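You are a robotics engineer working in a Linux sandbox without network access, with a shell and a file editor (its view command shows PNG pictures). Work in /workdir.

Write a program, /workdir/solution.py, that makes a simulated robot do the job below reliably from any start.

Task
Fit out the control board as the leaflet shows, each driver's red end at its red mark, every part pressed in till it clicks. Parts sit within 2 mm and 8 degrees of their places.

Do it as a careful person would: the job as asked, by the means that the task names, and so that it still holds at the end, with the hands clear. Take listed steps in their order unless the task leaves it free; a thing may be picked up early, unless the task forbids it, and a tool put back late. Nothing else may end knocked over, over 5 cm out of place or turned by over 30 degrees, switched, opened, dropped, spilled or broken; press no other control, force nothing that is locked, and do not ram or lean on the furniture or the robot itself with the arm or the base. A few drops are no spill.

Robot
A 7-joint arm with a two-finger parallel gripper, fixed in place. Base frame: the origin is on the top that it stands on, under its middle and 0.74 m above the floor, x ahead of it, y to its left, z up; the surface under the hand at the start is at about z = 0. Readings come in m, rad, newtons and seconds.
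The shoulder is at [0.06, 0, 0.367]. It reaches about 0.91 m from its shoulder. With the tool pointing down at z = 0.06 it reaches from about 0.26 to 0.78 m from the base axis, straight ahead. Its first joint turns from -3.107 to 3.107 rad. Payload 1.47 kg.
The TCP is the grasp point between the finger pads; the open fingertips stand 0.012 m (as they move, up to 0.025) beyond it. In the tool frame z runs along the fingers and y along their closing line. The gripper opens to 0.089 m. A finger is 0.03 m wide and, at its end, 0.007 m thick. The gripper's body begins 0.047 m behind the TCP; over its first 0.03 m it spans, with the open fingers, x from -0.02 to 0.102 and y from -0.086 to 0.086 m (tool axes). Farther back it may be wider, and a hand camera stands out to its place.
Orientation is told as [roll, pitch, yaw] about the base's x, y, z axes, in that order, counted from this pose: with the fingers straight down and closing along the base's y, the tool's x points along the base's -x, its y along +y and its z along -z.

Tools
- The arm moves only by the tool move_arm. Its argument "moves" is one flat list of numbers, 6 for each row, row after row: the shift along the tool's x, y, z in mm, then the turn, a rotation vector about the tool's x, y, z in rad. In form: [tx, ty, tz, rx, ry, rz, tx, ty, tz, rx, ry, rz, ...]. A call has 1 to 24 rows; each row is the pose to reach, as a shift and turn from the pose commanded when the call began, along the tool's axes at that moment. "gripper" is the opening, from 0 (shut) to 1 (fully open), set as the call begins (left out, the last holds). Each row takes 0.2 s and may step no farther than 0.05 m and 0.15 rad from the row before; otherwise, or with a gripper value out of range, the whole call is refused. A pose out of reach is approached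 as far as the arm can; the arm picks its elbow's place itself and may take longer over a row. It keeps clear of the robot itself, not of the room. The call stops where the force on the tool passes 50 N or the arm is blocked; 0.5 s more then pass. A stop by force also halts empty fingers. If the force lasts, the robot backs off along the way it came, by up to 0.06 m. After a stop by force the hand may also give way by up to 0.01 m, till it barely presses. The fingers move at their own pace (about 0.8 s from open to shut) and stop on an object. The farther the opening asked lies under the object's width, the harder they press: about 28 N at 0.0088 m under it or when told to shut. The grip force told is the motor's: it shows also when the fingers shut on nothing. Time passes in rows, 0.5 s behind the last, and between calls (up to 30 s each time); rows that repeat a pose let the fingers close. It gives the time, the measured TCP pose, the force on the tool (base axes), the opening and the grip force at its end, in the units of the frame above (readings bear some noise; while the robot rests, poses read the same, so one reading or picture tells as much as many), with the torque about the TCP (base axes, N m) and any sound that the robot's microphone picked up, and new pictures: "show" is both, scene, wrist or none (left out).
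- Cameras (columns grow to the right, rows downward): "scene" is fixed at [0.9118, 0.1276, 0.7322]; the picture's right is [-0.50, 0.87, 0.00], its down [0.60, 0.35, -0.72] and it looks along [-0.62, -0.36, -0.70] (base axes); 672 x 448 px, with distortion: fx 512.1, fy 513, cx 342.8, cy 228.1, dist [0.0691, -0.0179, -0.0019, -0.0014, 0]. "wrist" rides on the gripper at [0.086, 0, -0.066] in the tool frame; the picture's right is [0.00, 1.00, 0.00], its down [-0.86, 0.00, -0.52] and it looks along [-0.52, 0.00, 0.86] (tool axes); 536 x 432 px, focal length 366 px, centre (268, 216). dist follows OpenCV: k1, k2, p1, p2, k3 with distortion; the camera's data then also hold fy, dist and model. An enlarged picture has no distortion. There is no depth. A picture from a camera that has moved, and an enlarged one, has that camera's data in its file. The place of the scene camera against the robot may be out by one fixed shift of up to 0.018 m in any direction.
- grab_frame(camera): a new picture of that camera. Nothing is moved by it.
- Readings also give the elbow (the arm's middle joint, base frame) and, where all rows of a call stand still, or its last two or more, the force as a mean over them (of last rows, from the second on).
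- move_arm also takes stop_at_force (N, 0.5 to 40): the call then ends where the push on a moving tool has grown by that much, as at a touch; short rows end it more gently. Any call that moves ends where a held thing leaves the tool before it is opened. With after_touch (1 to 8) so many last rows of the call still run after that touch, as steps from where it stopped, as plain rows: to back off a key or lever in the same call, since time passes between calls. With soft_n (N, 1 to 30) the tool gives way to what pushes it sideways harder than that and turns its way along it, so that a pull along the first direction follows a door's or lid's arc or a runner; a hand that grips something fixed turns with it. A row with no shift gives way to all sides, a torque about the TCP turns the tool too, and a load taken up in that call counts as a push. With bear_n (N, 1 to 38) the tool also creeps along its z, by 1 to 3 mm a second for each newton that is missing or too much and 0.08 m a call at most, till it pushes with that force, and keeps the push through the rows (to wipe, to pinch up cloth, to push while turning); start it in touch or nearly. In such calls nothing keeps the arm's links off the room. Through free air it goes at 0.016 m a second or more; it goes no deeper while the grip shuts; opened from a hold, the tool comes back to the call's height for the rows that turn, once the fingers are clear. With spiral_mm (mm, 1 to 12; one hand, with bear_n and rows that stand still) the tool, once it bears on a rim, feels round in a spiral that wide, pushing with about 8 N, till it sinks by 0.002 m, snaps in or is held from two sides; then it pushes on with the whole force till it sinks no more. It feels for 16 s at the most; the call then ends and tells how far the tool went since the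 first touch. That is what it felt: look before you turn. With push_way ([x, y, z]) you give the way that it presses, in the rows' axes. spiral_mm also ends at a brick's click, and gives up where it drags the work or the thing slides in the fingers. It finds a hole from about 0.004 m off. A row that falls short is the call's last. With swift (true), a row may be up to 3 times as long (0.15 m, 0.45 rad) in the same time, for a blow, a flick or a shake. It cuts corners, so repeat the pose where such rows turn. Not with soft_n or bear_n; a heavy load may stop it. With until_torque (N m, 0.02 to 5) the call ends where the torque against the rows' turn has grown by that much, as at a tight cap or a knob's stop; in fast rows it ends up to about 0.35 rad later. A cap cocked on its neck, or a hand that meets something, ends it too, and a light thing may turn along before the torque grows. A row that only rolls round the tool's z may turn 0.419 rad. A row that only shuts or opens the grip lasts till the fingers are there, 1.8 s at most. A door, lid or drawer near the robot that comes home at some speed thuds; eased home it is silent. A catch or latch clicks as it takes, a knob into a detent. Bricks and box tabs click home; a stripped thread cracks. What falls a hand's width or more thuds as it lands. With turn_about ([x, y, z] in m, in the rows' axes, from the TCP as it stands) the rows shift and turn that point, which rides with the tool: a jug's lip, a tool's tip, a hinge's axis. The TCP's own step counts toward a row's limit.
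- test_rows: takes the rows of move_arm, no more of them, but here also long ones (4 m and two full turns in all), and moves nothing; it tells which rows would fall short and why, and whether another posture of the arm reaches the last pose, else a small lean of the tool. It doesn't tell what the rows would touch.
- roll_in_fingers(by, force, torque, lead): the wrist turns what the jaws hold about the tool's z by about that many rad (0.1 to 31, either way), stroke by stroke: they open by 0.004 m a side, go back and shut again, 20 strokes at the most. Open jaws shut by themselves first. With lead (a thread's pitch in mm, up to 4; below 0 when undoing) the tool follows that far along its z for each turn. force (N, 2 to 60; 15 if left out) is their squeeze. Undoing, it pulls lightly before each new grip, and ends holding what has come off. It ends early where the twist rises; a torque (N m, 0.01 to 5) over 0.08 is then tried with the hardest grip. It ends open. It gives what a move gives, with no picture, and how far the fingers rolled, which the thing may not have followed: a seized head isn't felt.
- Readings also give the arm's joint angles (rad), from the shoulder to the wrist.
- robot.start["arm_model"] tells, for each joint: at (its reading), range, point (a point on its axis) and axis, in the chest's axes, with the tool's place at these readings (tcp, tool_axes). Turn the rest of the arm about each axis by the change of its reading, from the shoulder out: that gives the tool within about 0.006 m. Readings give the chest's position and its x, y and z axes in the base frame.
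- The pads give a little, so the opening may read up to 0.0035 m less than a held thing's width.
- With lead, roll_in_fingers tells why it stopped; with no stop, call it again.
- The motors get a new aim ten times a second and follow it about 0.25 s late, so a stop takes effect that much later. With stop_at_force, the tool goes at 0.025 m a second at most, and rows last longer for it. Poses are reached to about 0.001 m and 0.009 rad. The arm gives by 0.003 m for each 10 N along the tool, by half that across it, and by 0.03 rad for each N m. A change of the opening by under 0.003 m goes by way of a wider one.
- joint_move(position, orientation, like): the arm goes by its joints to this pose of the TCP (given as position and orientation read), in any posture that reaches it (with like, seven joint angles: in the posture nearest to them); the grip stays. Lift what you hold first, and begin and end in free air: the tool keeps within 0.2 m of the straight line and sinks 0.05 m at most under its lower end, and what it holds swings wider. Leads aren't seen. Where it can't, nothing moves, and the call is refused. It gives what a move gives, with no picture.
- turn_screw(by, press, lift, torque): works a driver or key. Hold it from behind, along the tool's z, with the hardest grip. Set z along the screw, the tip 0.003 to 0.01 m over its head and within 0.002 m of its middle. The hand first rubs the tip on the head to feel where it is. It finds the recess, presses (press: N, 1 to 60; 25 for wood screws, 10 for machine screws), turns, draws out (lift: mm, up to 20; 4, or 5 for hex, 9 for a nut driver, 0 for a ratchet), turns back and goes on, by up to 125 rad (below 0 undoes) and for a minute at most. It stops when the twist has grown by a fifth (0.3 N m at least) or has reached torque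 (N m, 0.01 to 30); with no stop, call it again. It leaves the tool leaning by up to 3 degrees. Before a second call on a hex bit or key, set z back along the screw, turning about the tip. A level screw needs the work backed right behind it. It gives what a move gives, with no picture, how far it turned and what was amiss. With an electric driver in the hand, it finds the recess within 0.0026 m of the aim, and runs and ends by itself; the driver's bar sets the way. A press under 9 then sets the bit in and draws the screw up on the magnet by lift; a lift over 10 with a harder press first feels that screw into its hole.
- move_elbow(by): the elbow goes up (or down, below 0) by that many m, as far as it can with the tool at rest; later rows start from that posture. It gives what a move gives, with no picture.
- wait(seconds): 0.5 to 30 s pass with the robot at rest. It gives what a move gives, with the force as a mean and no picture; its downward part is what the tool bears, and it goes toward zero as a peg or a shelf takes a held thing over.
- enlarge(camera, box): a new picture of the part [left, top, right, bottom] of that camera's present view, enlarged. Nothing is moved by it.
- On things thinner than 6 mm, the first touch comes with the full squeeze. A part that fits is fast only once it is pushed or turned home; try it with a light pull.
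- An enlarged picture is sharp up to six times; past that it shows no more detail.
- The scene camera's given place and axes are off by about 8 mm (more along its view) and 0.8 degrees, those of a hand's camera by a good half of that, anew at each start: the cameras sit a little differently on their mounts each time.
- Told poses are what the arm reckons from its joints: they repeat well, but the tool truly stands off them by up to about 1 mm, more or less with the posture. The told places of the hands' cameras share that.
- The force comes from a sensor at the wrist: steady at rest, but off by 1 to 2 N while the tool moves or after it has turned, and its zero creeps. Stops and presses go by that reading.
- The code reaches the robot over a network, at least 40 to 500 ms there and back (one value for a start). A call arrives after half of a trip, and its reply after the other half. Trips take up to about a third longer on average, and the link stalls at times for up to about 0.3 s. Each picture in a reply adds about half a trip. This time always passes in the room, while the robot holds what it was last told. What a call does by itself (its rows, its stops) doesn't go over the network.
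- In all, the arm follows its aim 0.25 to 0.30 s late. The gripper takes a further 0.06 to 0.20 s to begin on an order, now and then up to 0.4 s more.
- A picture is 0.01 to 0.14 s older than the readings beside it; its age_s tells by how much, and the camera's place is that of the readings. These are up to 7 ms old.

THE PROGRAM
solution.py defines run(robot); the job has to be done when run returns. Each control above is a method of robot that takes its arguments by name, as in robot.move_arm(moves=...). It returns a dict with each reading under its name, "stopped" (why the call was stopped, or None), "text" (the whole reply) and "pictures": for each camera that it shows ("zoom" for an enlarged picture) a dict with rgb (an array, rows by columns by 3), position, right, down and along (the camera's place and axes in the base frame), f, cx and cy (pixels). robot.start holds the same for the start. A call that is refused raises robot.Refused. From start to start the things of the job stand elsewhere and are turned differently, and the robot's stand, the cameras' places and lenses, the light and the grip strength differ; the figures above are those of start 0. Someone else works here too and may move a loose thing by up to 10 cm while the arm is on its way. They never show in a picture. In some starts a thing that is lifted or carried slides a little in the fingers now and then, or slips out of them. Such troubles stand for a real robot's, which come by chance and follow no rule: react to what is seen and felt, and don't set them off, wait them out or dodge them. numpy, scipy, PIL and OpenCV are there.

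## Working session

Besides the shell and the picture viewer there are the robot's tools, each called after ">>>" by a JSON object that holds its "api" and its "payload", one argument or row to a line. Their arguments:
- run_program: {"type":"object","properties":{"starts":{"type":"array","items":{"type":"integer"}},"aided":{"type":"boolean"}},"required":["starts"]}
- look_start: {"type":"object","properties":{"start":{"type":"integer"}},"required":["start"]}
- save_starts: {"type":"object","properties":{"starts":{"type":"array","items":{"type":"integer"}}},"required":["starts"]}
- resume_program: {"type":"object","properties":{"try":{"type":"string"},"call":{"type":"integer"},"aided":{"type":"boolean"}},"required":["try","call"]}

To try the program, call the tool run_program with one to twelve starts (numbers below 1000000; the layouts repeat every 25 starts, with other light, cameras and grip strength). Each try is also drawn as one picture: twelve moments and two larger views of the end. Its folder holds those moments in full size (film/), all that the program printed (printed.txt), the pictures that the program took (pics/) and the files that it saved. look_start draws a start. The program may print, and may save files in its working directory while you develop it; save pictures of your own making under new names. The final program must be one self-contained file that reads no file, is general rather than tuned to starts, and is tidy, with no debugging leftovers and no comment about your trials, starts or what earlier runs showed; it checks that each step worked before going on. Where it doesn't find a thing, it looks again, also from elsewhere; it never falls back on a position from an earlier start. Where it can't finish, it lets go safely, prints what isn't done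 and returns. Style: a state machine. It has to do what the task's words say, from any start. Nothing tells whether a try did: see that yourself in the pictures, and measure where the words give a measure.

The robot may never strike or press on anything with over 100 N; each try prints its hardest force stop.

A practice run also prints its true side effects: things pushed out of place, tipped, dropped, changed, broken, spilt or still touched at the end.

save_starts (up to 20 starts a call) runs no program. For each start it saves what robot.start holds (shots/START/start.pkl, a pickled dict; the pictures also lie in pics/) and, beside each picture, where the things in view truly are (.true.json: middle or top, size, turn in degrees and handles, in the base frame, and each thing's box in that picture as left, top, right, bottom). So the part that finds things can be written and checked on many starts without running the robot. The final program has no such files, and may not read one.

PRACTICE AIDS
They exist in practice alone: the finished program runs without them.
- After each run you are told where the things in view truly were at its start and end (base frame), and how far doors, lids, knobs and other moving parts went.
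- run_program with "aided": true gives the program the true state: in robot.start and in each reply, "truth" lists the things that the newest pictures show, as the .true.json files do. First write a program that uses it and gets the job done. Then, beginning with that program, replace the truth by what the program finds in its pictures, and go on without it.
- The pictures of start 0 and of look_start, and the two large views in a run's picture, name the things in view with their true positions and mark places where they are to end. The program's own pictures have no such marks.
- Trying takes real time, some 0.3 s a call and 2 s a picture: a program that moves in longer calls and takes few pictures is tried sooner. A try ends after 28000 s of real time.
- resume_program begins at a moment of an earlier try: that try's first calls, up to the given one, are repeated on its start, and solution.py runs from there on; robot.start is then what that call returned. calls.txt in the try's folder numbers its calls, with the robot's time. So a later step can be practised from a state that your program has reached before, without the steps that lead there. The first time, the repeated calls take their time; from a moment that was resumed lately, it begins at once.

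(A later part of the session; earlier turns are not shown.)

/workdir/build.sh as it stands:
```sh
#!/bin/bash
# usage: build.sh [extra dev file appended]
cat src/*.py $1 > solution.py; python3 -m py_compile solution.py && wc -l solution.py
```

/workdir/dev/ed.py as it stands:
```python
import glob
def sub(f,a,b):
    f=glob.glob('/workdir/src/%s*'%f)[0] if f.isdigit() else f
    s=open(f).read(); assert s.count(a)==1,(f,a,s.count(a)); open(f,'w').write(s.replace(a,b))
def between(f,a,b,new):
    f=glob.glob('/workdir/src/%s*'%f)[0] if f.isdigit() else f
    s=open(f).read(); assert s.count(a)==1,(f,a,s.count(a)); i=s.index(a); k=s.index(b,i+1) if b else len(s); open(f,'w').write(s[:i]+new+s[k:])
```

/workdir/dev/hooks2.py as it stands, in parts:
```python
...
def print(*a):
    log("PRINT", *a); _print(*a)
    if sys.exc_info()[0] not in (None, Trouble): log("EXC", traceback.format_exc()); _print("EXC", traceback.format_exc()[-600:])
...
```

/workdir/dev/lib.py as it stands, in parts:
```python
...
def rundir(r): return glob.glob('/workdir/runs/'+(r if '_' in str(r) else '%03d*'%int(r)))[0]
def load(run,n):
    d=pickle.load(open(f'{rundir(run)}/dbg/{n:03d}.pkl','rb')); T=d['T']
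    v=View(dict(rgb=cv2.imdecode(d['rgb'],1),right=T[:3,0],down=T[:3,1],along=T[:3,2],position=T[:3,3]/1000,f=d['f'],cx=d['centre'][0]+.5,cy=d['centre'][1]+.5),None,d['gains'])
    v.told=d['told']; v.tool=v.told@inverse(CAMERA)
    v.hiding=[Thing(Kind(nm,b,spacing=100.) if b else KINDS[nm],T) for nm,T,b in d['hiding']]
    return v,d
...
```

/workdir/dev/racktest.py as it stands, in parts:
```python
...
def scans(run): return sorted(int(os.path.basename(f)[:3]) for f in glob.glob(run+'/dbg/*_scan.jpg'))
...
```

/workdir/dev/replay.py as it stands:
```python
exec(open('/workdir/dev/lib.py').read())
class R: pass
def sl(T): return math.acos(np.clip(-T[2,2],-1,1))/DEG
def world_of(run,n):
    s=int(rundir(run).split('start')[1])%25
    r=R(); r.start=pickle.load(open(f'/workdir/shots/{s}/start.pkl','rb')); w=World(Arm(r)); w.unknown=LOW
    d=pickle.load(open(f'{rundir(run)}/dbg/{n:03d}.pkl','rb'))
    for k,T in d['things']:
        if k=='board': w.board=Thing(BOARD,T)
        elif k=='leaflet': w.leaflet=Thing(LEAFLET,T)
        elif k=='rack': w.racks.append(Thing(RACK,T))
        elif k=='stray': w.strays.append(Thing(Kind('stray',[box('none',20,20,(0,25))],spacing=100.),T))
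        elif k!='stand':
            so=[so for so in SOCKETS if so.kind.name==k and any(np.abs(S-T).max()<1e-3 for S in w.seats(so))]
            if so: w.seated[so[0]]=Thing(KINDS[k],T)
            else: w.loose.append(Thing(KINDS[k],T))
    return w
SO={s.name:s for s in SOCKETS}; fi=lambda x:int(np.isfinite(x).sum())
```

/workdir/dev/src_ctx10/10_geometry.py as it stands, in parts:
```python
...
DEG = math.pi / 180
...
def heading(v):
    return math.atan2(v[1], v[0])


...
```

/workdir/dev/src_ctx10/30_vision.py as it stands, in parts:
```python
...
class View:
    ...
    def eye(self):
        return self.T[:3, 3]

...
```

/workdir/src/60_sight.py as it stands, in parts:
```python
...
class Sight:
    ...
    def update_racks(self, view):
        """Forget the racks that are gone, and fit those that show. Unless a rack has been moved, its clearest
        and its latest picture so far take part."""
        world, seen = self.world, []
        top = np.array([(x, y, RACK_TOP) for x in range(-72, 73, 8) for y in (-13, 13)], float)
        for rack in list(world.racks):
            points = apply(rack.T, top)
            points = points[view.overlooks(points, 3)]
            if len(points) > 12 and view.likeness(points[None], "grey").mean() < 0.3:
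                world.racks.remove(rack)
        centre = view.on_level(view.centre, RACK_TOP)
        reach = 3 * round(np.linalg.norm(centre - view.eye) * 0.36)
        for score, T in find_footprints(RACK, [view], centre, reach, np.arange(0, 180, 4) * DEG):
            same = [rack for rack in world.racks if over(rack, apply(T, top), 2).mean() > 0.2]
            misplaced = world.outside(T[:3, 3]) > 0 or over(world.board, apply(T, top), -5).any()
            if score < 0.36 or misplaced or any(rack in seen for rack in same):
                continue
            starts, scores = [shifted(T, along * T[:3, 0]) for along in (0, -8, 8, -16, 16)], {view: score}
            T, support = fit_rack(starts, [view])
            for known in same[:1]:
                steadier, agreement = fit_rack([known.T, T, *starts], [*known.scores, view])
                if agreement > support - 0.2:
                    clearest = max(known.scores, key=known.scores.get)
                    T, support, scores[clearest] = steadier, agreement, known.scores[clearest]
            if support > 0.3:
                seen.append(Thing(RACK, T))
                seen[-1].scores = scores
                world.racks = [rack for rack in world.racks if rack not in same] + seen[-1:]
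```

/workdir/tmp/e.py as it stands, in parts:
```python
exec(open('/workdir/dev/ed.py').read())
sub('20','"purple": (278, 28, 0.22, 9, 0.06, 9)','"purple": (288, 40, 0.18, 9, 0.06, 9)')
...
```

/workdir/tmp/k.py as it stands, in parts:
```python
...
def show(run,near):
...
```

```bash
cd /workdir; cat src/80_job.py
```

```text
# ----------------------------------------------------------------------------
# The job, as a state machine.
# ----------------------------------------------------------------------------

TOUCH, PULL, TUG = 4.0, 9.0, 22.0   # N that count as a touch, as a light pull and as a firm one
PRESSES = (4, 7, 11, 15, 19, 24, 30)   # N with which a part is pressed, one after the other
# Where a part is tried beside its seat as seen: along the camera's line of sight, and across it.
POKES = np.array([(0, 0), (0, 0), (0.8, 0), (-0.8, 0), (0, 0.8), (0, -0.8), (1.6, 0), (-1.6, 0)])
LOOKING = 50.0                  # the opening at which the fingers leave the view free
MOST_ATTEMPTS, MOST_TROUBLES = 30, 80   # for one socket, and in all
SEARCH_DISTANCES = (330, 250, 430)


class Job:
    """Each state is a method that does its step, checks it and gives the next state."""

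    def __init__(self, robot):
        self.arm = Arm(robot)
        self.world = World(self.arm)
        self.sight, self.planner = Sight(self.world), Planner(self.world)
        self.socket = self.part = self.carry = None
        self.goal = None         # the socket, or None while a part is only being put out of the way
        self.seat = self.bias = None   # where the held part is to go, and how far beside that it is aimed
        self.lags = []           # by how much the arm has missed its aims over the socket
        self.misjudged = 0.0     # by how much the held part has been felt to be lower than it is seen
        self.way_out = []        # poses by which the hand leaves where it is
        self.last_seen = None    # where a part was before it went missing
        self.attempts = self.searches = self.carries = self.pokes = self.mishaps = self.troubles = 0
        self.given_up, self.stuck = [], []   # sockets, and places from which a part could not be got
        self.clicked, self.shaken = [], []   # sockets whose parts have clicked, and those to be looked at again
        self.remedies = []       # for a part that cannot be grasped where it lies; they take turns

    def run(self):
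        state = self.rise
        while state:
            try:
                state = state()
            except Exception as trouble:   # whatever it is, the hand has to be got clear
                print(f"Trouble: {trouble}.")
                self.troubles += 1
                if self.troubles > (MOST_TROUBLES + 5 if self.socket else 5):
                    state = self.report
                elif self.socket:
                    state = self.recover

    # Getting to know the bench

    def rise(self):
        arm = self.arm
        if not arm.slide(shifted(arm.aim, EZ * max(TALL + 60 - arm.aim[2, 3], 1))):
            arm.slide(shifted(arm.aim, -20 * unit(arm.aim[:3, 3] * [1, 1, 0])))
        return self.find_board

    def find_board(self):
        return self.find_leaflet if self.sight.find_board() else self.report

    def find_leaflet(self):
        return self.calibrate if self.sight.find_leaflet() else self.report

    def calibrate(self):
        return self.survey if self.sight.calibrate() else self.report

    def survey(self):
        self.sight.survey(380, lambda: False)
        return self.choose

    # Choosing a part

    def candidates(self):
        return [p for p in self.world.loose if p.kind is self.socket.kind]

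    def choose(self):
        world = self.world
        if self.shaken:
            return self.review
        socket = next((s for s in SOCKETS if s not in world.seated and s not in self.given_up), None)
        if socket is None or self.troubles > MOST_TROUBLES:
            return self.finish
        if socket is not self.socket:
            self.socket, self.attempts, self.searches, self.carries, self.planner.failures = socket, 0, 0, 0, []
            self.remedies = [self.rake, self.pluck]
        if self.attempts >= MOST_ATTEMPTS:
            return self.give_up
        if not self.candidates():
            return self.search
        mouth = apply(world.board.T, socket.seat[:3, 3])
        self.part, self.goal = min(self.candidates(), key=lambda p: np.linalg.norm(p.middle - mouth)
                                   + 2000 * max(0.8 - p.match.support, 0)
                                   + 1000 * any(np.linalg.norm(p.middle - place) < 10 for place in self.stuck)), socket
        if blocker := self.planner.covering(socket, self.part):
            self.part, self.goal = blocker, None
        return self.make_out if self.part in world.strays else self.inspect

    def look_round(self, thing, finished):
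        """Look at a thing from other sides, till it is finished."""
        eyes = [apply(self.arm.tool, CAMERA[:3, 3])]
        while not finished() and len(eyes) < 3 and self.sight.look_at(thing.middle, shun=eyes, without=[thing]):
            eyes.append(apply(self.arm.tool, CAMERA[:3, 3]))
            self.sight.scan()

    def make_out(self):
        """Something unknown lies in the way into the socket. If no look tells what it is, touch has to."""
        world, middle = self.world, self.part.middle
        self.attempts += 1
        self.arm.grip(WIDEST)

        def near(stray):
            return np.linalg.norm(stray.middle - middle) < 25

        self.look_round(self.part, lambda: not any(map(near, world.strays)))
        world.strays = [s for s in world.strays if not near(s)]
        return self.choose

    def search(self):
        """Look at what could not be made out and at the board, then over the bench again."""
        sight, kind = self.sight, self.socket.kind
        if self.searches == len(SEARCH_DISTANCES):
            return self.give_up
        self.arm.grip(WIDEST)
        if self.last_seen is not None and sight.look_at(self.last_seen, WIDE_VIEWS):
            sight.scan()
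        for stray in [s for s in self.world.strays if kind in s.kind.kinds][:4]:
            self.look_round(stray, self.candidates)
        self.look_round(self.world.board, self.candidates)
        if not self.candidates():
            sight.survey(SEARCH_DISTANCES[self.searches], self.candidates, self.last_seen)
            self.searches += 1
        return self.choose

    def give_up(self):
        self.given_up.append(self.socket)
        return self.choose

    def inspect(self):
        """Take a close look at the part and at what lies round it."""
        part, sight = self.part, self.sight
        self.attempts += 1
        self.last_seen = part.middle
        self.arm.grip(max(self.arm.asked, LOOKING))
        eyes = []
        for _ in range(3):
            if not sight.look_at(self.last_seen, shun=eyes, without=[part]):
                break
            eyes.append(apply(self.arm.tool, CAMERA[:3, 3]))
            found = [p for p in sight.scan(self.last_seen) if p.kind is part.kind]
            nearest = min(found, key=lambda p: np.linalg.norm(p.middle - self.last_seen), default=None)
            if nearest and np.linalg.norm(nearest.middle - self.last_seen) < 25:
                self.part = nearest
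                return self.plan
            if part not in self.world.loose and not any(np.linalg.norm(s.middle - self.last_seen) < 25 for s in self.world.strays):
                break
        if part in self.world.loose:
            self.world.loose.remove(part)
        return self.choose

    def plan(self):
        """Plan a carry. Where there is none, make room: take a neighbour away, or get the part into the open."""
        if self.attempts > MOST_ATTEMPTS:
            return self.choose
        planner, part = self.planner, self.part
        self.carry = planner.plan(part, self.goal, REGRASP * (1 + self.carries / 2))
        if self.carry:
            return self.reach
        for other in planner.neighbours(part, self.goal):
            if planner.plan(other, None):
                self.part, self.goal = other, None
                return self.inspect
        self.shaken = [s for s, other in self.world.seated.items() if np.linalg.norm(other.middle - part.middle) < 35]
        self.remedies.reverse()
        return self.remedies[-1]

    def pluck(self):
        self.carry = self.planner.pluck(self.part)
        if self.carry:
            return self.reach
        self.attempts += 1
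        self.stuck.append(self.part.middle)
        return self.choose

    def rake(self):
        arm, part = self.arm, self.part
        push = self.planner.rake(part)
        if push is None:
            self.attempts += 0.5
            return self.plan
        (above, start, end), joints = push
        self.planner.failures.append(start)
        arm.grip(0)
        if not self.world.travel(above, joints):
            return self.choose
        self.way_out = [above]
        self.touch_down(start)
        begin, stroke = arm.aim, end[:3, 3] - start[:3, 3]
        arm.slide(shifted(begin, stroke), step=4.0, stop_at_force=PULL)
        done = arm.aim[:3, 3] - begin[:3, 3]
        part.T = shifted(part.T, unit(done) * max(np.linalg.norm(done) - 8, 0))
        back = shifted(arm.aim, -unit(stroke) * min(np.linalg.norm(done), 8))
        self.way_out = [back, shifted(back, 50 * EZ)]
        self.withdraw()
        return self.inspect

    # Taking it

    def reach(self):
        arm, part, carry = self.arm, self.part, self.carry
        far, _, tool = carry.taking.path()
        arm.grip(carry.width + SPARE)
        if self.world.travel(far, carry.taking.joints):
            match = self.sight.refit(part, part.T, twist=0.03)
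            if match.followed and np.linalg.norm(match.T[:3, 3] - part.T[:3, 3]) < 4:
                part.T = match.T
                return self.grasp
        self.planner.failures.append(tool)
        return self.choose

    def touch_down(self, *way):
        """Go along a way with care. A touch just short of its end is eased off, an earlier one is trouble."""
        arm = self.arm
        arm.slide(*way, step=5.0, stop_at_force=TOUCH)
        if touched := arm.stopped:
            arm.slide(shifted(arm.aim, 0.6 * EZ))
        if np.linalg.norm(arm.aim[:3, 3] - way[-1][:3, 3]) > 2.5:
            self.planner.failures.append(way[-1])
            raise Trouble("the hand met something on its way" if touched else "the arm fell short")

    def grasp(self):
        arm, world, part, carry = self.arm, self.world, self.part, self.carry
        far, near, tool = carry.taking.path(part.T if carry.leaving else None)
        self.way_out = [near, far]
        self.touch_down(far, near, tool)
        match = self.sight.refit(part, part.T)
        if match.quality < 0.3 and not match.followed:
            raise Trouble("the part is no longer between the fingers")
        planned, seen = inverse(carry.taking.grasp), inverse(arm.tool) @ (match.T if match.followed else part.T)
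        part.grip = nudged(planned, difference(seen, planned) * [1, 0, 1, 0, 1, 0])   # the fingers centre and square it
        for opening in (0,) if carry.leaving else (carry.width - 1.8, carry.width - 5):   # a small bite must be gentle
            if not arm.laden:
                arm.grip(max(opening, 0))
        if not self.holds():
            self.planner.failures.append(tool)
            raise Trouble("the fingers did not close on the part")
        world.loose.remove(part)
        world.held, part.play, self.mishaps = part, 1.0, 0
        return self.lift

    def lift(self):
        """Raise the part. One that is fast in its own socket is left there."""
        arm, world, part = self.arm, self.world, self.part
        self.carries += 1
        pull = PULL if self.goal in self.clicked else TUG
        if not arm.slide(self.way_out[0], step=3.0, stop_at_force=pull) and self.holds():
            if self.goal and any(self.sight.is_home(part.T, seat) for seat in world.seats(self.goal)):
                self.seat = part.T
                return self.release
            if not arm.slide(self.way_out[0], step=3.0, stop_at_force=TUG):
                self.planner.failures.append(arm.aim)
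                world.loose.append(self.let_go())
                raise Trouble("the part is caught")
        self.withdraw()
        if self.carry.leaving:
            return self.bring
        self.planner.failures.append(self.carry.taking.path()[2])
        return self.lay_down

    def holds(self):
        return -4.5 < self.arm.opening - self.carry.width < 1.5 and self.arm.laden

    def withdraw(self):
        if self.way_out:
            way, self.way_out = self.way_out, []
            self.arm.slide(*way, step=10.0)

    def after_slip(self, shift=1.5, twist=3 * DEG):
        """Measure how the part sits in the hand. Gives the state that deals with a slip, if there was one."""
        self.world.check_hold()
        if not self.holds() or not self.sight.measure_grip():
            return self.lay_down
        slip = difference(self.part.grip, inverse(self.carry.leaving.grasp))
        return self.replan if np.linalg.norm(slip[:3]) > shift or np.linalg.norm(slip[3:]) > twist else None

    def bring(self):
        carry = self.carry
        if state := self.after_slip():
            return state
        if not self.world.travel(carry.leaving.path()[0], carry.leaving.joints):
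            self.planner.failures.append(carry.leaving.path()[2])
            return self.replan
        if state := self.after_slip():
            return state
        carry.leaving.grasp = inverse(self.part.grip)
        far, near, _ = carry.leaving.path()
        self.way_out = [near, far]
        return self.arrive if carry.final else self.set_down

    def replan(self):
        """Plan on from the way that the part really sits in the hand."""
        self.withdraw()
        self.attempts += 0.5
        if self.attempts > MOST_ATTEMPTS:
            return self.lay_down
        for goal in dict.fromkeys((self.goal, None)):
            if carry := self.planner.plan(self.part, goal, REGRASP * (1 + self.carries / 2), self.carry.width):
                self.carry = carry
                return self.bring
        return self.lay_down

    def set_down(self):
        far, near, tool = self.carry.leaving.path()
        self.touch_down(far, near, shifted(tool, 3 * EZ))
        self.arm.slide(shifted(tool, -3 * EZ), step=0.5, stop_at_force=2.0)
        self.world.loose.append(self.let_go())
        self.planner.failures.append(tool)   # if the part does not stay as it is left, another way is tried
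        self.withdraw()
        return self.inspect if self.goal else self.choose

    def lay_down(self):
        """Put the part on an open spot just as it sits in the hand, to be found anew."""
        arm, world = self.arm, self.world
        self.withdraw()
        poses = np.array([flat_pose(x, y, yaw, 150) @ pose(FINGERS_DOWN) for x, y, _ in self.planner.free_spots(self.part)
                          for yaw in np.arange(8) * math.pi / 4])
        joints, cost = self.sight.rate_viewpoints(poses)
        if not any(np.isfinite(cost[k]) and world.travel(poses[k], joints[k]) for k in np.argsort(cost)[:6]):
            raise Trouble("there is no free way for the part")
        world.check_hold()
        self.way_out, self.last_seen = [arm.aim], arm.aim[:3, 3] * [1, 1, 0]
        arm.slide(shifted(arm.aim, EZ * (fingertip(arm.opening) + 1 - arm.aim[2, 3])), step=1.5, stop_at_force=2.5)
        self.let_go()
        self.withdraw()
        return self.look_for_it

    def let_go(self):
        part, self.world.held = self.world.held, None
        part.T = self.arm.tool @ part.grip
        self.arm.grip(max(self.carry.width, self.arm.opening) + SPARE)
        return part

    # Fitting it

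    def sight_seat(self):
        """The part's seat as the camera has it from here."""
        return self.sight.board_from_here(self.socket) @ inverse(self.world.board.T) @ self.carry.leaving.part_pose

    def hover(self, gap):
        """Go to where the part's foot is so far above the socket."""
        arm = self.arm
        goal = shifted(self.seat, (self.part.kind.foot + gap) * EZ + self.bias) @ inverse(self.part.grip)
        self.lags.append(difference(arm.aim, arm.tool) * [1, 1, 0, 1, 1, 1])
        if not arm.slide(nudged(goal, sum(self.lags) / (len(self.lags) + 0.7)), step=2.0, stop_at_force=TOUCH):
            arm.slide(shifted(arm.aim, EZ))

    def arrive(self):
        far, near, _ = self.carry.leaving.path()
        self.bias, self.lags, self.misjudged, self.pokes = np.zeros(3), [], 0.0, 0
        self.touch_down(far, shifted(near, 2 * EZ))
        self.seat = self.sight_seat()
        self.hover(3.0)
        return self.align

    def align(self):
        """Bring the part's foot just over the socket's mouth, by sight."""
        arm, part = self.arm, self.part
        self.seat = self.sight_seat()
        for _ in range(4):
            if state := self.after_slip(3.0, 6 * DEG):
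                return state
            miss = difference(arm.tool @ part.grip, shifted(self.seat, self.bias))
            beside = (miss[:3] + part.kind.foot * np.cross(EZ, miss[3:]))[:2]
            if np.linalg.norm(beside) < 0.4 and np.linalg.norm(miss[3:]) < 1.5 * DEG:
                break
            self.hover(2.0)
        return self.press

    def press(self):
        """Lower the part into its socket and press ever harder as long as it yields, till it clicks."""
        arm, part, clicks, start = self.arm, self.part, self.arm.clicks, self.arm.tool
        home = shifted(arm.aim, EZ * ((self.seat - arm.tool @ part.grip)[2, 3] + self.misjudged))

        def push(force):
            arm.slide(shifted(home, -EZ * (1.5 + GIVE * force)), step=0.6, stop_at_force=force)

        for force in PRESSES:
            push(force)
            if arm.clicks > clicks:
                self.clicked.append(self.socket)
                push(PULL)
                return self.release
            sunk = part.kind.foot - (arm.aim - home)[2, 3]
            pushed_aside = np.linalg.norm((arm.tool - start)[:2, 3]) > 2.2
            if (force > TOUCH and sunk < 0.12 * force - 0.4) or pushed_aside or not arm.stopped or not self.holds():
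                break
        return self.feel

    def feel(self):
        """The part has not clicked. If it stands on the rim its height is known, and so the aim can be bettered."""
        arm, part = self.arm, self.part
        self.pokes += 1
        self.after_slip()
        self.seat, T = self.sight_seat(), arm.tool @ part.grip
        ray, height = T[:3, 3] - apply(arm.tool, CAMERA[:3, 3]), T[2, 3] - self.seat[2, 3] - part.kind.foot
        if -1.5 < height < 7.5:
            self.misjudged = 0.8 * height
        lifted = arm.slide(shifted(arm.aim, EZ * max(2 + self.misjudged - height, 1)), step=1.0, stop_at_force=TUG)
        if not lifted and self.sight.is_home(T, self.seat):
            return self.release
        if self.pokes == len(POKES):
            self.planner.failures.append(self.carry.leaving.path()[2])
            return self.lay_down
        self.bias = self.misjudged * ray / ray[2] + turn(EZ * heading(ray))[:, :2] @ POKES[self.pokes]
        self.hover(2.0)
        return self.align

    def release(self):
        part = self.let_go()
        self.withdraw()
        part.T = min(self.world.seats(self.socket), key=lambda T: np.linalg.norm(difference(T, self.seat)[3:]))
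        self.world.seated[self.socket] = part
        return self.verify(self.socket)

    def verify(self, socket):
        """See that a socket's part sits in its place; else it counts as loose again."""
        world, sight, eyes = self.world, self.sight, []
        part = world.seated[socket]
        for _ in range(3):
            match = sight.refit(part, part.T)
            if match.followed and sight.is_home(match.T, part.T):
                return self.choose
            eyes.append(apply(self.arm.tool, CAMERA[:3, 3]))
            sight.look_at(part.middle, SIDE_VIEWS, shun=eyes, without=[part])
        del world.seated[socket]
        self.last_seen = part.middle
        return self.look_for_it

    def review(self):
        """Look at a fitted part that the fingers may have raised while they worked at another."""
        socket = self.shaken.pop()
        part = self.world.seated[socket]
        self.arm.grip(WIDEST)
        return self.verify(socket) if self.sight.look_at(part.middle, SIDE_VIEWS, without=[part]) else self.choose

    # When things go wrong, and at the end

    def recover(self):
        """Get clear, and go on from what is then in the hand."""
        arm, world = self.arm, self.world
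        arm.rest()
        if world.held and arm.laden:
            self.mishaps += 1
            return self.replan if self.holds() and self.mishaps == 1 else self.lay_down
        if world.held:
            self.last_seen, world.held = apply(arm.tool, world.held.grip[:3, 3]) * [1, 1, 0], None
            self.withdraw()
            return self.look_for_it
        if arm.laden:
            arm.grip(arm.opening + SPARE)
        self.withdraw()
        return self.choose

    def look_for_it(self):
        """See where a part has come to lie that left the hand, and whether anything lies on the board."""
        board = self.world.board.middle
        self.attempts += 1
        self.arm.grip(WIDEST)
        for point in [self.last_seen, board][:1 + (np.linalg.norm(self.last_seen - board) > 70)]:
            if self.sight.look_at(point, WIDE_VIEWS):
                self.sight.scan()
        return self.choose

    def finish(self):
        """Raise the hand well clear."""
        arm = self.arm
        joints = self.world.aloft(arm.joints)[-1]
        self.world.travel(arm.kinematics.forward(joints[None])[0][0], joints)
        return self.report

    def report(self):
        if self.world.held:
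            self.arm.slide(shifted(self.arm.aim, -EZ * self.arm.aim[2, 3]), step=1.5, stop_at_force=2.5)
            self.let_go()
            self.arm.slide(shifted(self.arm.aim, 50 * EZ))
        missing = [s.name for s in SOCKETS if s not in self.world.seated]
        print(f"Not done: {', '.join(missing)}." if missing else "All parts are fitted.")


def run(robot):
    Job(robot).run()
```

```bash
cd /workdir; cat tmp/k2.py; echo ------; cat tmp/k3.py; echo -----; cat dev/hooks.py; echo ----; cat dev/hooks2.py
```

```text
__name__='x'; exec(open('/workdir/dev/racktest.py').read())
for run in sys.argv[1:]:
    rd=rundir(run); TR=true_racks(int(rd.split('start')[1])); ns=scans(rd); w=world_of(run,ns[0]); w.racks=[]; S=Sight(w); worst={}; t=time.time()
    for n in ns:
        v,d=load(run,n); S.update_racks(v)
        for r in w.racks:
            e=err(r.T,TR); key=tuple((r.T[:2,3]/60).round()) if e is None else tuple(min(TR,key=lambda t:np.linalg.norm(t[:2,3]-r.T[:2,3]))[:2,3])
            worst.setdefault(key,[]).append(r.T[:2,3] if e is None else e)
    print(run,'%.1fs/scan'%((time.time()-t)/len(ns)),' | '.join('%s n%d med %s dev %s'%(np.round(k),len(e),np.median(e,0).round(),np.sort(np.linalg.norm(e-np.median(e,0),axis=1))[[-1,-len(e)//4]].round()) for k,e in worst.items()),flush=True)
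------
__name__='x'; exec(open('/workdir/dev/racktest.py').read())
run=sys.argv[1]; near=np.array(eval(sys.argv[2]))
rd=rundir(run); ns=scans(rd); w=world_of(run,ns[0]); w.racks=[]; S=Sight(w)
for n in ns:
    v,d=load(run,n); S.update_racks(v)
    old=[T for k,T in d['things'] if k=='rack' and np.linalg.norm(T[:2,3]-near)<50]; new=[r for r in w.racks if np.linalg.norm(r.T[:2,3]-near)<50]
    if new and new[0].eye is v.T or n in (141,148,150): print(n,[(T[:2,3].round(1),round(heading(T[:3,0])/DEG,1)) for T in old],[(r.T[:2,3].round(1),round(heading(r.T[:3,0])/DEG,1),round(r.score,2)) for r in new],'d %.0f'%np.linalg.norm(v.eye[:2]-near))
-----

# ---- development hooks (not part of the final program) ----
import time, pickle, os
np.set_printoptions(precision=2, suppress=True, linewidth=170)
_LOG = open("log.txt", "w"); _T0 = time.time(); _N = [0]
def log(*a): _LOG.write(" ".join(["%5.0f" % (time.time() - _T0)] + [str(x) for x in a]) + "\n"); _LOG.flush()
def pstr(T): return "(%.1f %.1f %.1f) yaw %.1f tilt %.1f" % (*T[:3, 3], heading(T[:3, 0]) / DEG, math.acos(np.clip(abs(T[2, 2]), 0, 1)) / DEG if T[2,2]<0 and False else math.acos(np.clip(T[2, 2], -1, 1)) / DEG)
def overlay(view, items, name, text=""):
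    im = np.ascontiguousarray((255 * np.clip(view.rgb * (view.gains / 255), 0, 1) ** .75).astype("u1"))
    for shape, T in items:
        e = Edges(shape, T, view, 3000)
        for p in view.project(apply(T, e.points)): cv2.circle(im, tuple(int(round(v * 16)) for v in p), 10, (255, 0, 255), -1, cv2.LINE_AA, 4)
    _N[0] += 1; os.makedirs("dbg", exist_ok=True)
    cv2.putText(im, f"{_N[0]} {name} {text}", (3, 14), 0, 0.5, (255, 255, 0), 1)
    cv2.imwrite(f"dbg/{_N[0]:03d}_{name}.jpg", im[:, :, ::-1]); return _N[0]
def dump(n, view, **more):
    hid = [(t.kind.name, t.T, t.kind.shape.boxes if t.kind.name in ("hand", "stray") else None) for t in view.hiding]
    pickle.dump(dict(rgb=cv2.imencode(".png", view.rgb)[1], T=view.T, told=view.told, f=view.f, centre=view.centre, gains=view.gains, hiding=hid, **more), open(f"dbg/{n:03d}.pkl", "wb"))
def hook(cls, name):
    def deco(fn):
        old = getattr(cls, name)
        setattr(cls, name, lambda self, *a, **k: fn(old, self, *a, **k))
    return deco
_LAST = {}
@hook(Sight, "view_of")
def _(old, self, *a, **k):
    _LAST["view"] = v = old(self, *a, **k); return v
@hook(Sight, "snap")
def _(old, self):
    _LAST["wide"] = v = old(self); return v
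@hook(Sight, "settle")
def _(old, self, m, view):
    r = old(self, m, view); _LAST["match"] = (m, r); return r
@hook(Sight, "identify")
def _(old, self, wide, pixel, kinds):
    t = time.time(); part = old(self, wide, pixel, kinds)
    if kinds:
        m0, m = _LAST["match"]; v = _LAST["view"]
        n = overlay(v, [(m.kind.shape, m.T)], "id", "%s q%.2f s%.2f %s" % (m.kind.name, m.quality, m.support, "rest" if m is not m0 else "FREE"))
        dump(n, v, kinds=[k.name for k in kinds], middle=wide.on_level(pixel, 10), kind=m.kind.name, pose=m.T)
        log(f"  #{n} id", m.kind.name if part else "STRAY " + m.kind.name, "mid", apply(m.T, m.kind.shape.middle).round(1), "yaw %.0f tilt %.0f" % (heading(m.T[:3, 0]) / DEG, math.acos(np.clip(m.T[2, 2], -1, 1)) / DEG),
            "q %.2f s %.2f (free %.2f %.2f low %.1f)" % (m.quality, m.support, m0.quality, m0.support, m0.kind.lowest(m0.T)), "rest" if m is not m0 else "FREE", "d %.0f" % np.linalg.norm(m.T[:3, 3] - v.eye), "%.1fs" % (time.time() - t))
    return part
@hook(Sight, "scan")
def _(old, self, *a, **k):
    r = old(self, *a, **k); w = self.world; v = _LAST["wide"]
    n = overlay(v, [(t.kind.shape, t.T) for t in w.things()], "scan"); dump(n, v, things=[(t.kind.name, t.T) for t in w.things()])
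    log(f"#{n} scan: loose", len(w.loose), "racks", len(w.racks), "strays", len(w.strays)); return r
@hook(Sight, "find_board")
def _(old, self):
    r = old(self); w = self.world
    if r: overlay(_LAST["view"], [(BOARD.shape, w.board.T)], "board")
    log("board", r and pstr(w.board.T), "gains", self.gains); return r
@hook(Sight, "find_leaflet")
def _(old, self):
    r = old(self); w = self.world
    n = overlay(_LAST["view"], [(LEAFLET.shape, w.leaflet.T)] if r else [], "leaflet"); dump(n, _LAST["view"], board=w.board.T)
    log("leaflet", r and (pstr(w.leaflet.T), apply(w.leaflet.T @ inverse(LEAFLET_LEAN), (0, 96.5, 0)))); return r
@hook(Sight, "calibrate")
def _(old, self):
    r = old(self); log("calib", r, pstr(self.world.board.T), difference(self.correction, np.eye(4)) * [1, 1, 1, 1000, 1000, 1000]); return r
_fit = fit_edges
def fit_edges(shape, T, views, *a, **k):
    r = _fit(shape, T, views, *a, **k)
    if shape is BOARD.shape: log("   boardfit", r[0][:3, 3], "yaw %.2f" % (heading(r[0][:3, 0]) / DEG), "tilt", 1000 * r[0][2, :2], "s %.2f" % r[2])
    if shape is LEAFLET.shape: log("   leaffit", r[0][:3, 3], "s %.2f" % r[2], np.linalg.inv(r[1])[:2, :2].trace())
    return r
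_ff = find_footprints
def find_footprints(kind, *a, **k):
    r = _ff(kind, *a, **k); log("   footprints", kind.name, [round(float(s), 2) for s, _ in r[:6]]); return r
@hook(Arm, "swing")
def _(old, self, goal, joints):
    r = old(self, goal, joints)
    if not r or np.abs(self.joints - joints).max() > 0.25 or np.linalg.norm(self.force) > 4: log("   swing", r, joints, "got", self.joints, "F", self.force)
    return r
----

def tw(d): return "[%.2f %.2f %.2f | %.1f %.1f %.1f]" % (*d[:3], *(d[3:] / DEG))
def last_line(arm): return " ".join(l for l in arm.text.splitlines() if not l.startswith(("position", "orientation", "joint", "elbow", "chest", "ft_force", "gripper_", "wrist_t", "time_s"))).replace("the force on the tool changed by as much as was asked; the commanded pose now lies on the row's line, as far along as the tool got", "force")[:200]
def rel(T, seat): return tw(difference(inverse(seat) @ T, np.eye(4)))
@hook(Sight, "refit")
def _(old, self, part, T, *a, **k):
    m = old(self, part, T, *a, **k)
    n = overlay(m.view, [(m.kind.shape, m.T)], "refit", "q%.2f s%.2f" % (m.quality, m.support)); dump(n, m.view, kind=m.kind.name, pose=m.T, guess=T)
    _LAST["refit"] = m; _LAST["rtext"] = f"#{n} q %.2f s %.2f" % (m.quality, m.support)
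    if not _LAST.get("gripping"): log("  refit", _LAST["rtext"], tw(difference(m.T, T)))
    return m
@hook(Sight, "measure_grip")
def _(old, self):
    p = self.world.held; g = p.grip; _LAST["gripping"] = True; r = old(self); _LAST["gripping"] = False; job = _LAST["job"]
    log("  grip", _LAST["rtext"], "" if r else "BAD", "change", tw(difference(p.grip, g)), "w %.1f" % self.arm.opening, ("OFF " + rel(self.arm.tool @ p.grip, job.seat)) if _LAST["state"] in ("align", "feel") else ""); return r
@hook(Sight, "board_from_here")
def _(old, self, socket):
    r = old(self, socket); v = _LAST["view"]
    n = overlay(v, [(BOARD.shape, r)], "socket"); dump(n, v, board=r); _LAST["board"] = r
    log(f"  #{n} board here", tw(difference(r @ socket.seat, self.world.board.T @ socket.seat))); return r
@hook(Planner, "plan")
def _(old, self, part, *a, **k):
    t = time.time(); r = old(self, part, *a, **k)
    sl = lambda T: math.acos(np.clip(-T[2, 2], -1, 1)) / DEG
    log("  plan", part.kind.name, r and "w%.1f slant %.0f>%.0f final %s to %s grip %s" % (r.width, sl(r.taking.path()[2]) if r.taking else -1, sl(r.leaving.path()[2]), r.final, r.leaving.part_pose[:3, 3].round(), inverse(r.leaving.grasp)[:3, 3].round(1)), "%.1fs" % (time.time() - t)); return r
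@hook(Planner, "pluck")
def _(old, self, part):
    t = time.time(); r = old(self, part)
    log("  PLUCK plan", part.kind.name, r and "w%.1f slant %.0f" % (r.width, math.acos(np.clip(-r.taking.path()[2][2, 2], -1, 1)) / DEG), "%.1fs" % (time.time() - t)); return r
@hook(Arm, "note")
def _(old, self, reply):
    old(self, reply)
    if self.stopped and _LAST.get("state") != "press" or "heard" in self.text: log("   ! t%.0f" % reply["time_s"], self.tool[:3, 3], "F", self.force, last_line(self))
    _LAST["time"] = reply["time_s"]
@hook(Arm, "grip")
def _(old, self, opening):
    old(self, opening)
    if abs(opening - self.opening) > 1 or _LAST.get("state") == "grasp": log("   fingers %.1f -> %.1f" % (opening, self.opening), "F", self.force, re.search(r"gripper_force: (\S+)", self.text).group(1))
_print = print
import sys, traceback
def print(*a):
    log("PRINT", *a); _print(*a)
    if sys.exc_info()[0] not in (None, Trouble): log("EXC", traceback.format_exc()); _print("EXC", traceback.format_exc()[-600:])
_CAP = [7000]
def _state(name):
    @hook(Job, name)
    def _(old, self, *a):
        _LAST["job"], _LAST["state"] = self, name
        if name not in ("choose", "plan", "arrive", "lift", "grasp"): log("==", name.upper(), self.socket.name if self.socket else "", "t%.0f" % _LAST["time"])
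        if time.time() - _T0 > _CAP[0] and not self.world.held or time.time() - _T0 > _CAP[0] + 120: print("DEV CAP"); return None
        r = old(self, *a)
        if name == "press" and r == self.release: log("CLICK", self.socket.name, "cam %.0f" % (heading(inverse(self.world.board.T)[:3, :3] @ (apply(self.arm.tool, CAMERA[:3, 3]) - self.seat[:3, 3])) / DEG), tw(np.kron(np.eye(2), self.world.board.T[:3, :3].T) @ difference(self.arm.tool @ self.part.grip, self.seat)), "pokes", self.pokes)
        if name == "release": log("SEATED", self.socket.name, "pokes", self.pokes, "carries", self.carries, rel(_LAST["refit"].T, self.sight.board_from_here(self.socket) @ inverse(self.world.board.T) @ self.part.T), self.socket in self.world.seated)
        return r
for _n in "choose inspect plan reach grasp bring set_down arrive align press feel release check search rake recover push_home finish replan give_up lift lay_down look_for_it make_out pluck review".split():
    if hasattr(Job, _n): _state(_n)

@hook(Arm, "slide")
def _(old, self, *a, **k):
    r = old(self, *a, **k); job = _LAST.get("job")
    if job and _LAST["state"] == "press": log("   PRESS", k["stop_at_force"], "at", rel(self.tool @ job.part.grip, job.seat), "w %.1f" % self.opening)
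    return r

@hook(Job, "hover")
def _(old, self, gap):
    old(self, gap); log("   LAG", tw(self.lags[-1]))
```

```bash
cd /workdir; export OMP_NUM_THREADS=1 OPENBLAS_NUM_THREADS=1; cat dev/racktest.py; cat > tmp/k3.py <<'E'
__name__='x'; exec(open('/workdir/dev/racktest.py').read())
run=sys.argv[1]; near=np.array(eval(sys.argv[2]))
rd=rundir(run); ns=scans(rd); w=world_of(run,ns[0]); w.racks=[]; S=Sight(w)
_fr=fit_rack
G=Sight.update_racks.__globals__
LOG=[]
def fr(starts,views):
    r=_fr(starts,views)
    if np.linalg.norm(r[0][:2,3]-near)<50: LOG.append((len(views),r[0][:2,3].round(1),round(r[1],2)))
    return r
G['fit_rack']=fr
for n in ns:
    v,d=load(run,n); LOG.clear(); S.update_racks(v)
    new=[r for r in w.racks if np.linalg.norm(r.T[:2,3]-near)<50]
    if LOG: print(n,LOG,[(r.T[:2,3].round(1),round(heading(r.T[:3,0])/DEG,1),[round(s,2) for s in r.scores.values()]) for r in new],'d %.0f z %.0f'%(np.linalg.norm(v.eye[:2]-near),v.eye[2]))
E
python3 tmp/k3.py 026_start33 "[340,0]"
```

```text
exec(open('/workdir/dev/replay.py').read())
import re
def true_racks(s):
    out={}
    for f in glob.glob(f'/workdir/shots/{s%25}/pics/*.true.json')+[f for d in glob.glob('/workdir/runs/*_start*') if int(d.split('start')[1])%25==s%25 for f in glob.glob(d+'/pics/000*.true.json')+glob.glob(d+'/*.true.json')]:
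        for t in json.load(open(f))['things']:
            if t['name']=='module rack': out[tuple(np.round(t['centre'],2))]=flat_pose(*(1000*np.array(t['centre'][:2])),t['yaw']*DEG)
    return list(out.values())
def err(T,TR):
    t=min(TR,key=lambda t:np.linalg.norm(t[:2,3]-T[:2,3]),default=None)
    if t is None or np.linalg.norm(t[:2,3]-T[:2,3])>70: return None
    return apply(inverse(t),T[:3,3])[:2]
def scans(run): return sorted(int(os.path.basename(f)[:3]) for f in glob.glob(run+'/dbg/*_scan.jpg'))
if __name__=='__main__':
  for run in sorted(glob.glob('/workdir/runs/0[23][15679]_start*')):
    s=int(run.split('start')[1]); TR=true_racks(s); ns=scans(run)
    if not ns: continue
    d=pickle.load(open(f'{run}/dbg/{ns[len(ns)*2//3]:03d}.pkl','rb'))
    print(os.path.basename(run),' '.join('?' if (e:=err(T,TR)) is None else '(%.0f,%.0f)'%tuple(e) for k,T in d['things'] if k=='rack'))
15 [(1, array([341.8,  -2.3]), np.float64(0.87))] [(array([341.8,  -2.3]), 90.1, [np.float32(0.71)])] d 69 z 370
16 [(1, array([341.9,   1.3]), np.float64(0.76)), (2, array([341.8,  -2.3]), np.float64(0.84))] [(array([341.8,  -2.3]), 90.1, [np.float32(0.53), np.float32(0.71)])] d 171 z 284
20 [(1, array([332.6,   3.7]), np.float64(0.89)), (3, array([341.8,  -2.3]), np.float64(0.64))] [(array([332.6,   3.7]), 90.1, [np.float32(0.52)])] d 639 z 286
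21 [(1, array([342.9,  -2.7]), np.float64(0.75)), (2, array([331.9,   4.5]), np.float64(0.69))] [(array([331.9,   4.5]), 89.5, [np.float32(0.48), np.float32(0.52)])] d 270 z 283
135 [(1, array([341.5,  -5.1]), np.float64(0.84)), (3, array([331.6,   0.1]), np.float64(0.53))] [(array([341.5,  -5.1]), 90.1, [np.float32(0.52)])] d 156 z 154
```

```bash
cd /workdir; export OMP_NUM_THREADS=1 OPENBLAS_NUM_THREADS=1; cp -r src dev/src_ctx11; python3 - <<'E'
exec(open('/workdir/dev/ed.py').read())
sub('60','''            if score < 0.36 or misplaced or any(rack in seen for rack in same):
                continue
''','''            distant = np.linalg.norm(T[:3, 3] - view.eye) > 520
            if score < 0.36 or misplaced or any(distant or rack in seen for rack in same):
                continue
''')
sub('60','''"""Forget the racks that are gone, and fit those that show. Unless a rack has been moved, its clearest
        and its latest picture so far take part."""''','''"""Forget the racks that are gone, and fit those that show; known ones only from near by. Unless a rack
        has been moved, its clearest and its latest picture so far take part."""''')
E
./build.sh; python3 tmp/k3.py 026_start33 "[340,0]"; (python3 tmp/k2.py 026_start33 031_start61 031_start66 > tmp/k2a.txt &  python3 tmp/k2.py 031_start46 031_start71 031_start56 > tmp/k2b.txt; wait); cat tmp/k2a.txt tmp/k2b.txt
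```

```text
2372 solution.py
15 [(1, array([341.8,  -2.3]), np.float64(0.87))] [(array([341.8,  -2.3]), 90.1, [np.float32(0.71)])] d 69 z 370
16 [(1, array([341.9,   1.3]), np.float64(0.76)), (2, array([341.8,  -2.3]), np.float64(0.84))] [(array([341.8,  -2.3]), 90.1, [np.float32(0.53), np.float32(0.71)])] d 171 z 284
21 [(1, array([342.9,  -2.7]), np.float64(0.75)), (3, array([341.8,  -2.5]), np.float64(0.81))] [(array([341.8,  -2.5]), 90.1, [np.float32(0.48), np.float32(0.71)])] d 270 z 283
135 [(1, array([341.5,  -5.1]), np.float64(0.84)), (3, array([341.5,  -2.5]), np.float64(0.75))] [(array([341.5,  -2.5]), 90.0, [np.float32(0.52), np.float32(0.71)])] d 156 z 154
026_start33 0.4s/scan [230. 475.] n27 med [-3.  1.] dev [1. 0.] | [415. 368.] n27 med [-3.  0.] dev [1. 1.] | [ 6. -0.] n26 med [342.  -2.] dev [0. 0.] | [ 4. -0.] n26 med [232. -12.] dev [1. 0.]
031_start61 0.6s/scan [ 527. -343.] n62 med [-0. -0.] dev [4. 0.] | [4. 1.] n61 med [243.  67.] dev [1. 0.] | [3. 0.] n61 med [180.   3.] dev [1. 1.] | [ 597. -258.] n60 med [0. 0.] dev [1. 1.] | [12. -3.] n55 med [ 729. -178.] dev [0. 0.]
031_start66 0.4s/scan [8. 1.] n27 med [490.  84.] dev [0. 0.] | [7. 2.] n27 med [414. 127.] dev [0. 0.] | [ 166. -315.] n26 med [-0.  0.] dev [0. 0.] | [ 1. -4.] n26 med [  82. -244.] dev [0. 0.]
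031_start46 0.4s/scan [286. -32.] n44 med [ 0. -0.] dev [1. 0.] | [12. -5.] n43 med [ 703. -294.] dev [0. 0.] | [363.  83.] n42 med [ 0. -1.] dev [0. 0.] | [ 9. -8.] n41 med [ 539. -454.] dev [1. 0.]
031_start71 0.5s/scan [286. -32.] n35 med [-0. -0.] dev [1. 0.] | [ 9. -8.] n35 med [ 539. -452.] dev [1. 0.] | [12. -5.] n34 med [ 702. -293.] dev [0. 0.] | [363.  83.] n33 med [-0. -1.] dev [0. 0.]
031_start56 0.5s/scan [498. 244.] n27 med [-1. -0.] dev [1. 1.] | [602. 185.] n27 med [-0. -1.] dev [1. 1.] | [ 4. -3.] n26 med [ 236. -173.] dev [1. 1.] | [ 3. -2.] n26 med [ 151. -103.] dev [2. 0.]
```

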